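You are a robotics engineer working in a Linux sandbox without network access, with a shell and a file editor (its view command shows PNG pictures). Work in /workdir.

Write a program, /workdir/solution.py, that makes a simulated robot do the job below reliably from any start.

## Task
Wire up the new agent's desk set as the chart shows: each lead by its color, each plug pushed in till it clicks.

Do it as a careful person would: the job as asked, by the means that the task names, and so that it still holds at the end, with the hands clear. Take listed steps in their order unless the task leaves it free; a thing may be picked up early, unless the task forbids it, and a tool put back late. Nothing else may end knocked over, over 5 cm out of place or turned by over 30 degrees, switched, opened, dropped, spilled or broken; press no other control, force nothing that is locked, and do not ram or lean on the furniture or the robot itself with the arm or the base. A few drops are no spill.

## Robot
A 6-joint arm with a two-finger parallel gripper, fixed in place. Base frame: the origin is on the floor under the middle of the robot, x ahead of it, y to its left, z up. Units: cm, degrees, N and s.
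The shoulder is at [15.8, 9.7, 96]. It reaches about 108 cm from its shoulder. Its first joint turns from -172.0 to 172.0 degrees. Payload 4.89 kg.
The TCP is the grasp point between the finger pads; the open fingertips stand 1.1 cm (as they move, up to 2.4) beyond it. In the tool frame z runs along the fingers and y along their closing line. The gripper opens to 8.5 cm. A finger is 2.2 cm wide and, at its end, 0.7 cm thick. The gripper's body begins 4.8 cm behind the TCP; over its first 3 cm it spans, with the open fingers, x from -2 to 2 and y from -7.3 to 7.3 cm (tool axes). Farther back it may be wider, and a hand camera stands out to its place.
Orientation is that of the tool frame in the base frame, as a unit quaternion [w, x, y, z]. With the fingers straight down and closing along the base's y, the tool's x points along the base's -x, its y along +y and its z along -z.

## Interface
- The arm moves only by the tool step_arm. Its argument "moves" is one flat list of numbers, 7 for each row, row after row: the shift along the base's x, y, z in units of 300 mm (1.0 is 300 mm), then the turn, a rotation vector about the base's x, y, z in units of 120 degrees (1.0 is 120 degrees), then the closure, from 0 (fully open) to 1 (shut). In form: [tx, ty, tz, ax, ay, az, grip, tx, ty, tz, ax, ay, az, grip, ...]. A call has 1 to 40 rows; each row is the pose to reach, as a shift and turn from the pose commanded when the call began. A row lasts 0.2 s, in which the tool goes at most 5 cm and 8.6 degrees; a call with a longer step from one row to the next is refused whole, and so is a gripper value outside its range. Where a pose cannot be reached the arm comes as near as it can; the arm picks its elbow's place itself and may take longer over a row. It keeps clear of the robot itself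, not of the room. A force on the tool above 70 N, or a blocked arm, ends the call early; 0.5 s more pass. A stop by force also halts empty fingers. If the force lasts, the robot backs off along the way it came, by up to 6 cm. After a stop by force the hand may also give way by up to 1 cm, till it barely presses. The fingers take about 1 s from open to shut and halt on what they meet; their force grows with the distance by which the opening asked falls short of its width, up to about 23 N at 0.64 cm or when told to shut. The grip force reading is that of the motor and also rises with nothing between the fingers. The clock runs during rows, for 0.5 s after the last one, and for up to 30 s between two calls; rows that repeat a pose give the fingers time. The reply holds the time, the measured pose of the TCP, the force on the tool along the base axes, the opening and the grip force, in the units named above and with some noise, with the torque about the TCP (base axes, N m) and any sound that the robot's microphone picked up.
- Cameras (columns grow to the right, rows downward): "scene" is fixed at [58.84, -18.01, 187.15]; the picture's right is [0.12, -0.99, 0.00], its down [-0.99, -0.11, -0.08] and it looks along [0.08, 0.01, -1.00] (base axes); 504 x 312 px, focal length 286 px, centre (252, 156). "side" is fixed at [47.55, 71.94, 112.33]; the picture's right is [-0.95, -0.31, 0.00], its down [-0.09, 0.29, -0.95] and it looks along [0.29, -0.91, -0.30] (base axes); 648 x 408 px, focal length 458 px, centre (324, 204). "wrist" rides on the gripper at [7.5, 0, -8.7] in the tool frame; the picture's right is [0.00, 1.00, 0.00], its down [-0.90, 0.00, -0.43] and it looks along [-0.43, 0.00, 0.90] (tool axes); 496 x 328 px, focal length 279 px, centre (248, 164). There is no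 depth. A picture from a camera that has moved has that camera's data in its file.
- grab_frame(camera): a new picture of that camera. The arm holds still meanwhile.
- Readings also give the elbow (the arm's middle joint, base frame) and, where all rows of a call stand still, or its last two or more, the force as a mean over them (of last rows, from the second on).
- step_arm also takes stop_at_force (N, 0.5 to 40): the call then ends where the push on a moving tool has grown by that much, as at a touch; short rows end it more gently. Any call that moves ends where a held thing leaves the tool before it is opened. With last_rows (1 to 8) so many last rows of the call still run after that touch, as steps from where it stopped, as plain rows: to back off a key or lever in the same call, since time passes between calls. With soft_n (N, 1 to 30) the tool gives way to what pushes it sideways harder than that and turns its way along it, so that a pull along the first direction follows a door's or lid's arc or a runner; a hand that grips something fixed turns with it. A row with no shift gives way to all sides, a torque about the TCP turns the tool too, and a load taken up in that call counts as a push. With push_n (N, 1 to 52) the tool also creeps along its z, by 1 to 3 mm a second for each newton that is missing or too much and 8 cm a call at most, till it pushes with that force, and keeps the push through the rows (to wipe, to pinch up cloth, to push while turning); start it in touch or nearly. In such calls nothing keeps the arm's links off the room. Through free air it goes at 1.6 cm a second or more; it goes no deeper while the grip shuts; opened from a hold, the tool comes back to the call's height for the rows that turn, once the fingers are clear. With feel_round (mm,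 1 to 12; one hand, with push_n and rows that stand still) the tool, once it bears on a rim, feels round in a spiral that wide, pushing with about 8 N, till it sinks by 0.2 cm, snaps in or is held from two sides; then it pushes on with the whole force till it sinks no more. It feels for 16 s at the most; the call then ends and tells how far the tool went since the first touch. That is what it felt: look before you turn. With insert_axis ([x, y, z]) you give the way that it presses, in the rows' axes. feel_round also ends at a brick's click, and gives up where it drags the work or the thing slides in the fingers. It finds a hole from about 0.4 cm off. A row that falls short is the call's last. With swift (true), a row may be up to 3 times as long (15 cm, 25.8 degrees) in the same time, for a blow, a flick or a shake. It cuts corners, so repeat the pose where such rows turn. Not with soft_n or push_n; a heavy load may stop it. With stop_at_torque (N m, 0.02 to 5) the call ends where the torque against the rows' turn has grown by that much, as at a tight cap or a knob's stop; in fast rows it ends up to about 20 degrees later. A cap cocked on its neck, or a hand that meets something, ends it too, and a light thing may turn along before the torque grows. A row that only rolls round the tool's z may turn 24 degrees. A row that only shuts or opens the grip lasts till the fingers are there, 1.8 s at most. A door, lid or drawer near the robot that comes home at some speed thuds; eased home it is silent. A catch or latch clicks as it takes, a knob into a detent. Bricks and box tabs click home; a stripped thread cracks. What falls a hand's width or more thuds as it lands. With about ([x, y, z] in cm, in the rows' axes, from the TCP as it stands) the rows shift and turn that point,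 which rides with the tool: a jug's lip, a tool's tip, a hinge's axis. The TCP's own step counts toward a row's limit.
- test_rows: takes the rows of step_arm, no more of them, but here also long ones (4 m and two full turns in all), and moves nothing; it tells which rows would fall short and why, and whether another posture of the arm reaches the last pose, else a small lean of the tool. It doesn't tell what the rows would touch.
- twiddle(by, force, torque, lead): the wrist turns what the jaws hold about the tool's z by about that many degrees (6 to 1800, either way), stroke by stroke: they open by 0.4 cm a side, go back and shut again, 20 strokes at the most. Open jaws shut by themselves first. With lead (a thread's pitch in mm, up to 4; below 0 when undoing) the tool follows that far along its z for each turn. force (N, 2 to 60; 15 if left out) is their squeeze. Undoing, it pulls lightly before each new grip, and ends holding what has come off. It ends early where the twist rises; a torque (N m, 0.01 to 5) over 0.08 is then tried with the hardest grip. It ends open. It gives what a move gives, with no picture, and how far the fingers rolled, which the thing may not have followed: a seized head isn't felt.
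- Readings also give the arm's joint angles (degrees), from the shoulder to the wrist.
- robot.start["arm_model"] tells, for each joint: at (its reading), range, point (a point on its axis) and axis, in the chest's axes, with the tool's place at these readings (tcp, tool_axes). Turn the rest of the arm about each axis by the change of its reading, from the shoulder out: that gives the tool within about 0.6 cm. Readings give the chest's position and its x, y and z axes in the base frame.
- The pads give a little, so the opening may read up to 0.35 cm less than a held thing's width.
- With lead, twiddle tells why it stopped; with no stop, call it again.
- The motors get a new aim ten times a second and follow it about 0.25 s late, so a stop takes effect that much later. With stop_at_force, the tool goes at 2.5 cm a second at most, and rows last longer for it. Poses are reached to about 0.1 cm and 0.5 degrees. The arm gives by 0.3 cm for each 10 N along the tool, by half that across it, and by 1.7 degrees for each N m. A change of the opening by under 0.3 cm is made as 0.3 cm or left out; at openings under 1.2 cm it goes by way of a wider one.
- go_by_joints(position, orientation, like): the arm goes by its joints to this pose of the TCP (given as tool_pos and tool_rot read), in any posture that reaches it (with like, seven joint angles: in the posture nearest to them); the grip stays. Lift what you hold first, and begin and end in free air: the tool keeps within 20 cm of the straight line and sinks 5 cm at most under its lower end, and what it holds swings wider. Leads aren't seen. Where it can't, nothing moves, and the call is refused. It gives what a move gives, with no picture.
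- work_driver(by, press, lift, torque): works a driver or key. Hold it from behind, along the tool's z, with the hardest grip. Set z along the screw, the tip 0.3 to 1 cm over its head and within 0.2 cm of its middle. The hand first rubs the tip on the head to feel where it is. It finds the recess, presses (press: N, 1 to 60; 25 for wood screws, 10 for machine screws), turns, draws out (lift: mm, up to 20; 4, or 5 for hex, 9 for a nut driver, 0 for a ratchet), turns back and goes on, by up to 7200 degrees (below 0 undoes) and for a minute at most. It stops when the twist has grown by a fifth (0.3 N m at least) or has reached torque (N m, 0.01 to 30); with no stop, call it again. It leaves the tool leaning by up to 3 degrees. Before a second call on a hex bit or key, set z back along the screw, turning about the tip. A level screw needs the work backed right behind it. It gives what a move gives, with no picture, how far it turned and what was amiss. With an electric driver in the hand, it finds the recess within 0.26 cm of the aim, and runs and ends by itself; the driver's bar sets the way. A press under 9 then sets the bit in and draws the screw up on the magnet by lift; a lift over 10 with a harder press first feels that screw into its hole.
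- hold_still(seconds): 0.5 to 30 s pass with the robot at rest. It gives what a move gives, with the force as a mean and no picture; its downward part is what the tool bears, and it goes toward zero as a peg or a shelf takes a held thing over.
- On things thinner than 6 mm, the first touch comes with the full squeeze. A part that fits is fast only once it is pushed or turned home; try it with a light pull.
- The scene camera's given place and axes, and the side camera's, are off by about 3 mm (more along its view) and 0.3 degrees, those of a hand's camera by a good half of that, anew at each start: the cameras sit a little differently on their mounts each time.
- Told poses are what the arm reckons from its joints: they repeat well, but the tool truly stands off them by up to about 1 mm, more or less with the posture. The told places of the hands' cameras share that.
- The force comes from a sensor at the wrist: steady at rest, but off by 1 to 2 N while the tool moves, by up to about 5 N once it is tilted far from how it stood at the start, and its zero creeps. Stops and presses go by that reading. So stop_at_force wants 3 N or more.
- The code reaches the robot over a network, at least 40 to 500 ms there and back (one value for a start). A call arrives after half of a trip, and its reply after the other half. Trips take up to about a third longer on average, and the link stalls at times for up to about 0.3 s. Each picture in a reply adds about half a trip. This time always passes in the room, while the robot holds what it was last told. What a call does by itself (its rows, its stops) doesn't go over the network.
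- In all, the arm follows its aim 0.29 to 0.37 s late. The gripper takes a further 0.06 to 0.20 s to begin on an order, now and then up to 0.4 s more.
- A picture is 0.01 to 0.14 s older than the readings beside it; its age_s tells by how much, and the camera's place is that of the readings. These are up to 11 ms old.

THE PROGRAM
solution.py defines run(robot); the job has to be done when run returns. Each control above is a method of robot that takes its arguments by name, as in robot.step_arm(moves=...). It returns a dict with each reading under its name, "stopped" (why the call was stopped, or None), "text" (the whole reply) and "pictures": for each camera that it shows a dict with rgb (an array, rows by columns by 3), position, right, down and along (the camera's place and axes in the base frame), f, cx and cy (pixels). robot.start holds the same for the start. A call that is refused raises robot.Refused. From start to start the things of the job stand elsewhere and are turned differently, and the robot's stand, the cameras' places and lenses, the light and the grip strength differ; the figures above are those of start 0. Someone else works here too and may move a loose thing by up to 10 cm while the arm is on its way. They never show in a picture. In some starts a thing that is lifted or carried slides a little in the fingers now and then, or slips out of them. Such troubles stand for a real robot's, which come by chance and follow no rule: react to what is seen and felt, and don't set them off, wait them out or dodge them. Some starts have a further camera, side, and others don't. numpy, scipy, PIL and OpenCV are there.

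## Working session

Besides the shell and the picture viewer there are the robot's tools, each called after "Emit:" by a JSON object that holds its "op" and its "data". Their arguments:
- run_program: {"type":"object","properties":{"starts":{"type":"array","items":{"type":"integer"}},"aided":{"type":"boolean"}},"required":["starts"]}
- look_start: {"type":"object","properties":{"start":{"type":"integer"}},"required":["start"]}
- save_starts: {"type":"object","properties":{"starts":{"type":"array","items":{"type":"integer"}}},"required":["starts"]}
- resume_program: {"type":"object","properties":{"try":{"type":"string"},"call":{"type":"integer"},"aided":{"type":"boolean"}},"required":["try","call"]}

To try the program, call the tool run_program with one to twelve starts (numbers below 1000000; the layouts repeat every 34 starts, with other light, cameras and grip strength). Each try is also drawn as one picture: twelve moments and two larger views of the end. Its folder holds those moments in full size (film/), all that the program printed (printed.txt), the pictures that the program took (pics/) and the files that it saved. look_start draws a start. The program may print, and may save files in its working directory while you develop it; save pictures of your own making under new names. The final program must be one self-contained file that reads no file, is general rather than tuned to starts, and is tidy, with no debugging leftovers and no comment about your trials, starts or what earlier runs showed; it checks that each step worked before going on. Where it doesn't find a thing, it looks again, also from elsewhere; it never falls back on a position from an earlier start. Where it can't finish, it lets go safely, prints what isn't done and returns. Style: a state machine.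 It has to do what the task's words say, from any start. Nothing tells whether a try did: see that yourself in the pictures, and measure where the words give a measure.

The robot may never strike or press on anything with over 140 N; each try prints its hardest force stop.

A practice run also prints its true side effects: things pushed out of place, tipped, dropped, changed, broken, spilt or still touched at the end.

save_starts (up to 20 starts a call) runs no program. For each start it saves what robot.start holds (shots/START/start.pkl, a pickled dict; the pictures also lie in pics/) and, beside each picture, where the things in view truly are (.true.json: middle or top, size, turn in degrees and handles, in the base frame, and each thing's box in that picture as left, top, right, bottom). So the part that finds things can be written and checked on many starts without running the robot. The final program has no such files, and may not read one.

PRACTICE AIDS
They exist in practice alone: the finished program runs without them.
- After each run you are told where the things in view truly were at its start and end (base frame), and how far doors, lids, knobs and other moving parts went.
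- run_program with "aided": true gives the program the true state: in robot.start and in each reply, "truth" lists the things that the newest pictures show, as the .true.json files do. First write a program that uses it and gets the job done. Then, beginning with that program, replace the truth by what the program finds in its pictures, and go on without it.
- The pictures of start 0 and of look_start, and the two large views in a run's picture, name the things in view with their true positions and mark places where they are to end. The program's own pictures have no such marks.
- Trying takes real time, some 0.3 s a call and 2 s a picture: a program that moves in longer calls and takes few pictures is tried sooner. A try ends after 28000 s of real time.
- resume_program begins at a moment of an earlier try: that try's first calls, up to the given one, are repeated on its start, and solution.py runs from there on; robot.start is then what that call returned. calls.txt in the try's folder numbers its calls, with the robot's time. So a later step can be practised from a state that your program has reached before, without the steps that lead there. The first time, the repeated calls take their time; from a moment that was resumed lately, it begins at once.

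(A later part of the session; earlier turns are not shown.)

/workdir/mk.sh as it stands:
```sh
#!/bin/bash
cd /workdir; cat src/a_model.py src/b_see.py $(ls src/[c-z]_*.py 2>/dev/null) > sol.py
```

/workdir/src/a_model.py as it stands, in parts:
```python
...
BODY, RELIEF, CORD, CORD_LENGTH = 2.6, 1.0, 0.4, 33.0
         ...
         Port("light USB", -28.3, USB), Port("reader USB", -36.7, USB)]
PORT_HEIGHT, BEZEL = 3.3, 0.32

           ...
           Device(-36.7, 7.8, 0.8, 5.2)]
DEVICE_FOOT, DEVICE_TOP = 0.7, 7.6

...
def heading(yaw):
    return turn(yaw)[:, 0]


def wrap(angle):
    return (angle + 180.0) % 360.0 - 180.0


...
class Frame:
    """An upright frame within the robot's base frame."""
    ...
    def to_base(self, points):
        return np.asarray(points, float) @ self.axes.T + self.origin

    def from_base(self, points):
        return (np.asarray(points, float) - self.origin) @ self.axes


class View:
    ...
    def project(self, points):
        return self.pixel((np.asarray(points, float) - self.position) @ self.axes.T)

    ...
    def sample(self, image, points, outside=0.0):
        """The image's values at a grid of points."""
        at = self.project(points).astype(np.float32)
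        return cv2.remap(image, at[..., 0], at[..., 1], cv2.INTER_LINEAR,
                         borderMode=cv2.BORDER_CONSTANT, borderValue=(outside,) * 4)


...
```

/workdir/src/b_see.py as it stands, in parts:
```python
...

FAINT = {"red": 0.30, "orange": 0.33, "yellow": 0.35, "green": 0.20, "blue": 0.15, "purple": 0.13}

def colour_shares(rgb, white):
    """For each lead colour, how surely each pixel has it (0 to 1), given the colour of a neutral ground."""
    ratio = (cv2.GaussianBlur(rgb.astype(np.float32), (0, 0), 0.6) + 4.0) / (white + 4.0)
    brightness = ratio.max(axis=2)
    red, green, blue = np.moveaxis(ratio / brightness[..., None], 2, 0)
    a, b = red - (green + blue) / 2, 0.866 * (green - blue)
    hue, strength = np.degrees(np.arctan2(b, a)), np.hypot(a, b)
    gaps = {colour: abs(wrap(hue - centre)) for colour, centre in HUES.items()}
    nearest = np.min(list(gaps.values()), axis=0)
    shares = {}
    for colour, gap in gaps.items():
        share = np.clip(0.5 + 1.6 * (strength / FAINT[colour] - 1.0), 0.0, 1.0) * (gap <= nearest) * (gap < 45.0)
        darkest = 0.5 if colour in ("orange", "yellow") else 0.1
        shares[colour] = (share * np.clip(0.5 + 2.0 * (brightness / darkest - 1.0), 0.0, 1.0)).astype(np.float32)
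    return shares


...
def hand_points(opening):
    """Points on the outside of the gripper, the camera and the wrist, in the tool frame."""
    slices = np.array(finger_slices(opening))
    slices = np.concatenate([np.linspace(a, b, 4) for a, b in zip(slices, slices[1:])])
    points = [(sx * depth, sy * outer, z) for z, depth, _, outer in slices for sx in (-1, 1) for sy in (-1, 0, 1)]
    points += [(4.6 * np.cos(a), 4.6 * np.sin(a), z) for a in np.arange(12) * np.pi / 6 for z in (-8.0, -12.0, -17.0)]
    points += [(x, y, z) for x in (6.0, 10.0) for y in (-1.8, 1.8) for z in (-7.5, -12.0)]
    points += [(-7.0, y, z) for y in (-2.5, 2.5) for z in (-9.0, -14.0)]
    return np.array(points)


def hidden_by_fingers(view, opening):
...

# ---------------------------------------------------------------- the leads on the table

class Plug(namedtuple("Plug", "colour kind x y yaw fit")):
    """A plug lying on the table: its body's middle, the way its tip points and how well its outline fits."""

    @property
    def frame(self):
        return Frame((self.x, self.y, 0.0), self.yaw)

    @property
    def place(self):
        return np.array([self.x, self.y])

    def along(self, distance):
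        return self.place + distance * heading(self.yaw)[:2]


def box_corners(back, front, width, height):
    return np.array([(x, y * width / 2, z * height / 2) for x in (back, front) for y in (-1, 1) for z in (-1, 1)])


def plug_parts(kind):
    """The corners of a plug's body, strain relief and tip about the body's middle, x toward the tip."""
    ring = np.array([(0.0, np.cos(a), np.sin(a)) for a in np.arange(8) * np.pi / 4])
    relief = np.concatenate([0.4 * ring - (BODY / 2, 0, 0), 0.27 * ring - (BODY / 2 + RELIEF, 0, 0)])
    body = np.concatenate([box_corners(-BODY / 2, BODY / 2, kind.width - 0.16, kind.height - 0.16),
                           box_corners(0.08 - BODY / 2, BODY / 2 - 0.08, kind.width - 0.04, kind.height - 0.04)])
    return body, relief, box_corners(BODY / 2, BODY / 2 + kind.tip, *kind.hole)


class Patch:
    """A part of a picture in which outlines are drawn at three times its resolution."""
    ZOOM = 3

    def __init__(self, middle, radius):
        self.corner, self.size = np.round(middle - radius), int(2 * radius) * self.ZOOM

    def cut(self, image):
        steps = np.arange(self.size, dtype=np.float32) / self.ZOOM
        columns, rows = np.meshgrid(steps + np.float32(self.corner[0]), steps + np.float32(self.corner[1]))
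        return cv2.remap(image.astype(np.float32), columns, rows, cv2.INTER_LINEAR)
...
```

View /workdir/v/a.png

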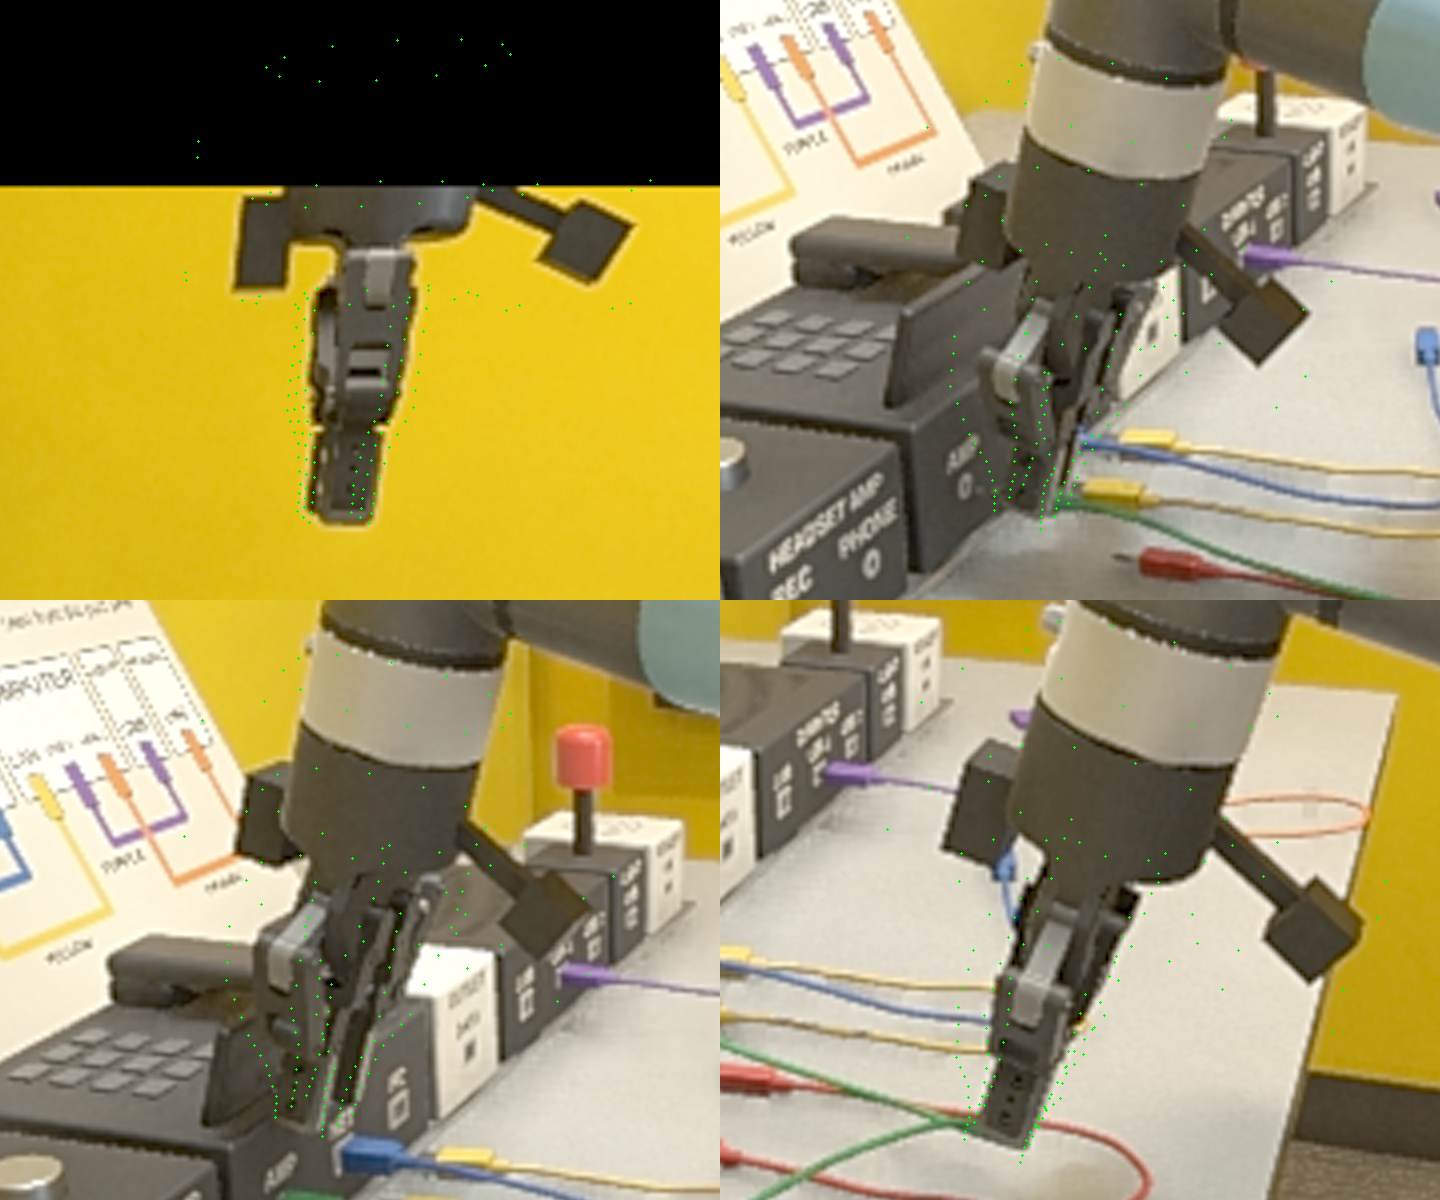

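```bash
cd /workdir && python - <<'E'
s=open('src/b_see.py').read()
s=s.replace('''FAINT = {"red": 0.30, "orange": 0.33, "yellow": 0.35, "green": 0.20, "blue": 0.15, "purple": 0.13}''','''FAINT = {"red": 0.30, "orange": 0.33, "yellow": 0.35, "green": 0.21, "blue": 0.24, "purple": 0.20}''')
s=s.replace('''    ratio = (cv2.GaussianBlur(rgb.astype(np.float32), (0, 0), 0.6) + 4.0) / (white + 4.0)
''','''    level = cv2.GaussianBlur(rgb.astype(np.float32), (0, 0), 0.6)
    level *= 1.0 + 0.15 * np.clip((level - 244.0) / 10.0, 0.0, 1.0)  # allows for overexposure
    ratio = (level + 4.0) / (white + 4.0)
''')
s=s.replace('''        shares[colour] = (share * np.clip(0.5 + 2.0 * (brightness / darkest - 1.0), 0.0, 1.0)).astype(np.float32)
''','''        share *= np.clip(0.5 + 2.0 * (brightness / darkest - 1.0), 0.0, 1.0) * (ratio.min(axis=2) < 0.95)
        shares[colour] = share.astype(np.float32)
''')
s=s.replace('''    points += [(4.6 * np.cos(a), 4.6 * np.sin(a), z) for a in np.arange(12) * np.pi / 6 for z in (-8.0, -12.0, -17.0)]
    points += [(x, y, z) for x in (6.0, 10.0) for y in (-1.8, 1.8) for z in (-7.5, -12.0)]
    points += [(-7.0, y, z) for y in (-2.5, 2.5) for z in (-9.0, -14.0)]
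''','''    points += [(4.2 * np.cos(a), 4.2 * np.sin(a), z) for a in np.arange(12) * np.pi / 6 for z in (-8.0, -12.0, -17.0)]
    points += [(x, y, z) for x in (6.0, 10.0) for y in (-1.8, 1.8) for z in (-7.5, -12.0)]
    points += [(-5.0, y, z) for y in (-2.0, 2.0) for z in (-7.0, -11.0)]
''')
i=s.index('# ---------------------------------------------------------------- the leads on the table')
s=s[:i]+'''# ---------------------------------------------------------------- the leads on the table

class Plug(namedtuple("Plug", "colour kind x y yaw fit", defaults=[0.0])):
    """A plug lying on the table: its body's middle, the way its tip points and how well its outline fits."""

    @property
    def frame(self):
        return Frame((self.x, self.y, 0.0), self.yaw)

    @property
    def place(self):
        return np.array([self.x, self.y])

    def along(self, distance):
        return self.place + np.multiply.outer(distance, heading(self.yaw)[:2])

    def parts(self):
        return [self.frame.to_base(part + (0.0, 0.0, self.kind.height / 2)) for part in plug_parts(self.kind)]


def box_corners(back, front, width, height):
    return np.array([(x, y * width / 2, z * height / 2) for x in (back, front) for y in (-1, 1) for z in (-1, 1)])


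def plug_parts(kind):
    """The corners of a plug's body, strain relief and tip about the body's middle, x toward the tip."""
    ring = np.array([(0.0, np.cos(a), np.sin(a)) for a in np.arange(8) * np.pi / 4])
    relief = np.concatenate([0.4 * ring - (BODY / 2, 0, 0), 0.27 * ring - (BODY / 2 + RELIEF, 0, 0)])
    body = np.concatenate([box_corners(-BODY / 2, BODY / 2, kind.width - 0.16, kind.height - 0.16),
                           box_corners(0.08 - BODY / 2, BODY / 2 - 0.08, kind.width - 0.04, kind.height - 0.04)])
    return body, relief, box_corners(BODY / 2, BODY / 2 + kind.tip, *kind.hole)


def seated_middle(port):
    return np.array([-BODY / 2 - SEATED_GAP, port.y, PORT_HEIGHT])


class Patch:
    """A part of a picture in which outlines are drawn at three times its resolution."""
    ZOOM = 3

    def __init__(self, view, middle, radius):
        self.view, self.scale = view, view.focal / max((middle - view.position) @ view.axes[2], 5.0)
        self.corner = np.round(view.project(middle) - radius * self.scale)
        self.size = int(2 * radius * self.scale) * self.ZOOM

    def cut(self, image):
        steps = np.arange(self.size, dtype=np.float32) / self.ZOOM
        columns, rows = np.meshgrid(steps + np.float32(self.corner[0]), steps + np.float32(self.corner[1]))
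        return cv2.remap(image.astype(np.float32), columns, rows, cv2.INTER_LINEAR)

    def fill(self, *solids):
        drawn = np.zeros((self.size, self.size), np.uint8)
        for corners in solids:
            pixels = np.round((self.view.project(corners) - self.corner) * self.ZOOM * 16).astype(np.int32)
            cv2.fillConvexPoly(drawn, cv2.convexHull(pixels), 1, shift=4)
        return drawn


def mean_over(image, mask):
    return float((image * mask).sum() / max(mask.sum(), 1))


def climb(score, start, steps):
    """Maximise a score from a start, with first steps of the given sizes."""
    simplex = np.asarray(start, float) + np.vstack([np.zeros(len(steps)), np.diag(steps)])
    return optimize.minimize(lambda x: -score(x), start, method="Nelder-Mead",
                             options={"initial_simplex": simplex, "xatol": 0.01, "fatol": 1.0, "maxfev": 120}).x


def flat_grid(xs, ys, height):
    x, y = np.meshgrid(xs, ys, indexing="ij")
    return np.stack([x, y, np.full_like(x, height)], axis=-1)


CELL = 0.2
MAP_X, MAP_Y = np.arange(TABLE_FRONT - 2.0, 0.0, CELL), np.arange(-60.0, 64.0, CELL)


class TableView:
    """The colours on the table in one view that is placed in the desk frame."""

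    def __init__(self, view, opening, plugged):
        self.view = view
        rows, columns = np.indices(view.grey.shape)
        rays = view.rays(np.stack([columns, rows], axis=-1))
        distance = view.position[2] / np.maximum(-rays[..., 2], 0.05)
        x = view.position[0] + distance * rays[..., 0]
        clear = ~hidden_by_fingers(view, opening)
        table = clear & (x < -0.8) & (x > TABLE_FRONT + 1.0)
        self.white = np.median(view.rgb[table if table.any() else clear], axis=0).astype(np.float32)
        size = int(min(5.0 * view.focal / view.position[2], 121)) | 1
        ground = np.where(table[..., None], view.rgb, self.white).astype(np.uint8)
        ground = cv2.medianBlur(cv2.copyMakeBorder(ground, *[size] * 4, cv2.BORDER_REFLECT), size)
        shares = colour_shares(view.rgb, ground[size:-size, size:-size].astype(np.float32))
        self.shown = (clear & (x < 0.3) & (x > TABLE_FRONT)).astype(np.float32)
        self.loose = self.shown * self.outside(
            box_corners(-BODY / 2 - RELIEF, BODY / 2, port.kind.width + 0.3, port.kind.height + 0.3) + seated_middle(port)
            for port in plugged)
        self.shares = {colour: share * self.loose for colour, share in shares.items()}
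        self.anything = np.max(list(self.shares.values()), axis=0)

    def outside(self, solids):
        mask = np.ones(self.view.grey.shape, np.float32)
        for corners in solids:
            cv2.fillConvexPoly(mask, cv2.convexHull(np.round(self.view.project(corners)).astype(np.int32)), 0.0)
        return mask

    def guesses(self, colour, kind, count):
        """Rough poses at which the colour has the shape of a plug with its cord."""
        share = self.view.sample(self.shares[colour], flat_grid(MAP_X, MAP_Y, 0.7 * kind.height))
        rows, columns = np.nonzero(cv2.blur(share, (5, 5)) > 0.5)
        if not len(rows):
            return []
        top, left = max(rows.min() - 25, 0), max(columns.min() - 25, 0)
        share = share[top:rows.max() + 25, left:columns.max() + 25]
        x, y = np.meshgrid(np.arange(-22, 23) * CELL, np.arange(-22, 23) * CELL, indexing="ij")
        yaws, scores = np.arange(-180.0, 180.0, 10.0), []
        for yaw in yaws:
            cos, sin, _ = heading(yaw)
            ahead, aside = x * cos + y * sin, abs(y * cos - x * sin)
            body = (abs(ahead) < BODY / 2) & (aside < kind.width / 2)
            cord = (ahead < -BODY / 2) & (ahead > -BODY / 2 - 2.6) & (aside < 0.25)
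            margin = (ahead < BODY / 2 + 1.0) & (ahead > -BODY / 2 - 1.2) & (aside < kind.width / 2 + 0.8)
            margin &= np.where(ahead < -BODY / 2 - 0.3, aside > 0.5, aside > kind.width / 2 + 0.2)
            beyond = (abs(ahead - BODY / 2 - kind.tip - 0.7) < 0.5) & (aside < 0.5)
            kernel = sum(weight * part / part.sum() for weight, part in
                         ((1.0, body), (0.3, cord), (-0.7, margin), (-0.3, beyond)))
            scores.append(cv2.filter2D(share, -1, kernel.astype(np.float32), borderType=cv2.BORDER_CONSTANT))
        best, best_yaw, found = np.max(scores, axis=0), np.argmax(scores, axis=0), []
        for _ in range(count):
            row, column = np.unravel_index(np.argmax(best), best.shape)
            if best[row, column] < 0.55:
                break
            found.append(Plug(colour, kind, MAP_X[top + row], MAP_Y[left + column], yaws[best_yaw[row, column]]))
            cv2.circle(best, (int(column), int(row)), int(1.2 / CELL), 0.0, -1)
        return found

    def fit(self, guess):
        """The pose near a guess at which the plug's outline best covers its colour."""
        patch = Patch(self.view, np.array([guess.x, guess.y, guess.kind.height / 2]), 4.0)
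        own, shown = patch.cut(self.shares[guess.colour]), patch.cut(self.loose)
        other = patch.cut(self.anything) - own
        evidence = own - (shown - own - other)

        def posed(pose):
            return guess._replace(x=pose[0], y=pose[1], yaw=wrap(20.0 * pose[2]))

        def score(pose):
            return float((evidence * patch.fill(*posed(pose).parts()[:2])).sum())

        pose = climb(score, (guess.x, guess.y, guess.yaw / 20.0), (0.3, 0.3, 0.3))
        plug = posed(climb(score, pose, (-0.1, -0.1, -0.15)))
        body, relief, tip = (patch.fill(part) for part in plug.parts())
        gap = cv2.distanceTransform(1 - (body | relief), cv2.DIST_L2, 3) / (patch.scale * Patch.ZOOM)
        covered = own + 0.5 * other
        fit = 0.75 * mean_over(covered, body) + 0.25 * mean_over(covered, relief > body)
        return plug._replace(fit=fit - mean_over(own, (gap > 0.15) & (gap < 0.6)) - 0.2 * mean_over(own, tip > body))

    def plugs(self, colour, kind):
        fitted = [self.fit(guess) for guess in self.guesses(colour, kind, 4)]
        fitted += [self.fit(plug._replace(yaw=plug.yaw + 180.0)) for plug in fitted if 0.3 < plug.fit < 0.75]
        return distinct(plug for plug in fitted if plug.fit > 0.4)

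    def beside(self, plug):
        """The picture of all that is coloured, but for this plug."""
        return self.anything * cv2.erode(self.outside(plug.parts()), np.ones((3, 3)))

    def share_within(self, image, frame, xs, ys, height):
        """The mean of an image over a level rectangle in a frame."""
        grid = flat_grid(np.linspace(*xs, 14), np.linspace(*ys, 10), height)
        return float(self.view.sample(image, frame.to_base(grid)).mean())

    def cord(self, plug, length):
        """Frames along a plug's cord, as far as it can be followed, each heading toward the plug."""
        place, yaw, frames, lost = np.append(plug.along(-BODY / 2 - RELIEF), CORD), plug.yaw, [], 0
        bends = np.arange(-30.0, 31.0, 5.0)
        while len(frames) * 0.5 < length and lost < 4:
            ways = np.array([heading(yaw + bend) for bend in bends])
            ahead = place - ways[:, None] * np.linspace(0.3, 1.6, 8)[:, None]
            across = np.cross(ways, (0.0, 0.0, 0.1))[:, None]
            scores = sum(self.view.sample(self.shares[plug.colour], ahead + side * across).mean(axis=1) / 3
                         for side in (-1, 0, 1)) - abs(bends) / 300.0
            lost = lost + 1 if scores.max() < 0.25 else 0
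            yaw += bends[np.argmax(scores)]
            place = place - 0.5 * heading(yaw)
            frames.append(Frame((place[0], place[1], 0.0), wrap(yaw)))
        return frames[:len(frames) - lost]


def distinct(plugs):
    """The best fitting of any plugs that would share a place."""
    kept = []
    for plug in sorted(plugs, key=lambda plug: -plug.fit):
        if all(overlap(plug, other) < 0.2 for other in kept):
            kept.append(plug)
    return kept


def overlap(plug, other):
    """The share of a plug's length that lies within another plug."""
    ahead, aside, _ = other.frame.from_base(plug.frame.to_base(np.outer(np.linspace(-2.3, 2.3, 12), (1, 0, 0)))).T
    return np.mean((abs(ahead) < BODY / 2 + 1.0) & (abs(aside) < 0.7 * other.kind.width))


def axial_offset(view, share, kind, middle, yaw=0.0):
    """How far a level plug's rear stands ahead of where it is expected, and how well it fits there."""
    frame = Frame(middle, yaw)
    patch = Patch(view, frame.origin, 3.5)
    window = patch.fill(frame.to_base(box_corners(-BODY / 2 - RELIEF, -0.6, kind.width + 0.3, kind.height)))
    own, (body, relief, _) = patch.cut(share), plug_parts(kind)
    cord = box_corners(-5.0, 0.0, CORD, 0.0)
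    offsets, errors = np.arange(-1.2, 1.21, 0.05), []
    for offset in offsets:
        drawn = patch.fill(*(frame.to_base(part + (offset, 0.0, 0.0)) for part in (body, relief, cord)))
        errors.append(mean_over(abs(own - drawn), window))
    return float(offsets[np.argmin(errors)]), 1.0 - min(errors)
'''
open('src/b_see.py','w').write(s)
s=open('src/a_model.py').read()
s=s.replace("PORT_HEIGHT, BEZEL = 3.3, 0.32","PORT_HEIGHT, BEZEL, SEATED_GAP = 3.3, 0.32, 0.2")
s=s.replace("DEVICE_FOOT, DEVICE_TOP = 0.7, 7.6","DEVICE_FOOT, DEVICE_TOP, TABLE_FRONT = 0.7, 7.6, -32.0")
open('src/a_model.py','w').write(s)
E
./mk.sh && python t3.py
```

```text
1 ['red', 'red', 'green', 'green', 'blue', 'yellow', 'blue', 'yellow', 'purple', 'orange', 'purple', 'orange'] True
  0.4s r0.83 r0.81 y0.79 y0.78 g0.83 g0.81
  0.5s r0.82 r0.81 o0.82 o0.81 y0.89 y0.87 g0.81 g0.79 b0.86 b0.82
  0.6s o0.83 o0.82 y0.73 b0.86 b0.79(0.1 0.2 5) p0.86 p0.84
8 ['red', 'red', 'green', 'green', 'blue', 'yellow', 'blue', 'yellow', 'purple', 'orange', 'purple', 'orange'] True
  0.3s r0.85(0.2 0.1 0) r0.57 g0.91 g0.89
  0.6s r0.89 r0.89 o0.79 y0.90 y0.88(0.3 -0.0 0) g0.84 g0.79 b0.90(0.3 0.1 0) b0.87
  0.5s o0.90 o0.90 y0.83 y0.82 b0.86 b0.85 p0.86(0.3 -0.1 -1) p0.85
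15 ['red', 'red', 'green', 'green', 'blue', 'yellow', 'blue', 'yellow', 'purple', 'orange', 'purple', 'orange'] True
  0.4s r0.88 r0.86 y0.79 g0.89 g0.86
  0.6s r0.83 r0.81 o0.82 o0.53 y0.90 y0.82 g0.80 b0.84 b0.84
  0.5s o0.89 o0.86 y0.81 y0.50(-0.5 0.5 170) b0.89 b0.84 p0.89 p0.89
20 ['red', 'red', 'green', 'green', 'blue', 'yellow', 'blue', 'yellow', 'purple', 'orange', 'purple', 'orange'] True
  0.3s r0.87 r0.87(0.1 -0.3 0) g0.91 g0.89
  0.5s r0.91 r0.90 y0.87 y0.83(0.1 -0.2 -1) g0.87(0.3 -0.1 -1) b0.87 b0.81
  0.7s r0.74 o0.87 o0.86 y0.85 y0.82 b0.88 b0.82 p0.90 p0.87(0.2 -0.2 0)
24 ['red', 'red', 'green', 'green', 'blue', 'yellow', 'blue', 'yellow', 'purple', 'orange', 'purple', 'orange'] True
  0.5s r0.88 r0.86 y0.86 y0.76(0.3 -0.2 -5) g0.78(0.1 0.3 2) g0.60(0.2 0.2 2) b0.86(0.2 -0.1 -1) b0.85
  0.6s r0.84 r0.69(0.2 0.1 2) o0.85 y0.83(0.3 0.0 1) y0.46 b0.90 b0.89 p0.85
  0.6s o0.85 o0.50 y0.50(-18.1 -67.2 -54) b0.84 b0.56(-13.2 -55.3 -8) b0.51(-17.5 -53.4 -10) p0.90 p0.89
31 ['red', 'red', 'green', 'green', 'blue', 'yellow', 'blue', 'yellow', 'purple', 'orange', 'purple', 'orange'] True
  0.4s r0.82 r0.80 y0.80 y0.79 g0.82 g0.81
  0.6s r0.85 r0.83 o0.77 y0.88 y0.86 g0.80 g0.80 b0.86 b0.86
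  0.5s o0.84 o0.81 y0.80(0.2 0.3 6) b0.82(0.2 0.3 3) b0.80(0.2 0.3 4) p0.85 p0.82
[ 0.11073974  0.02541311 -0.02750288] [0.1182808  0.10709561 1.99291537]
```

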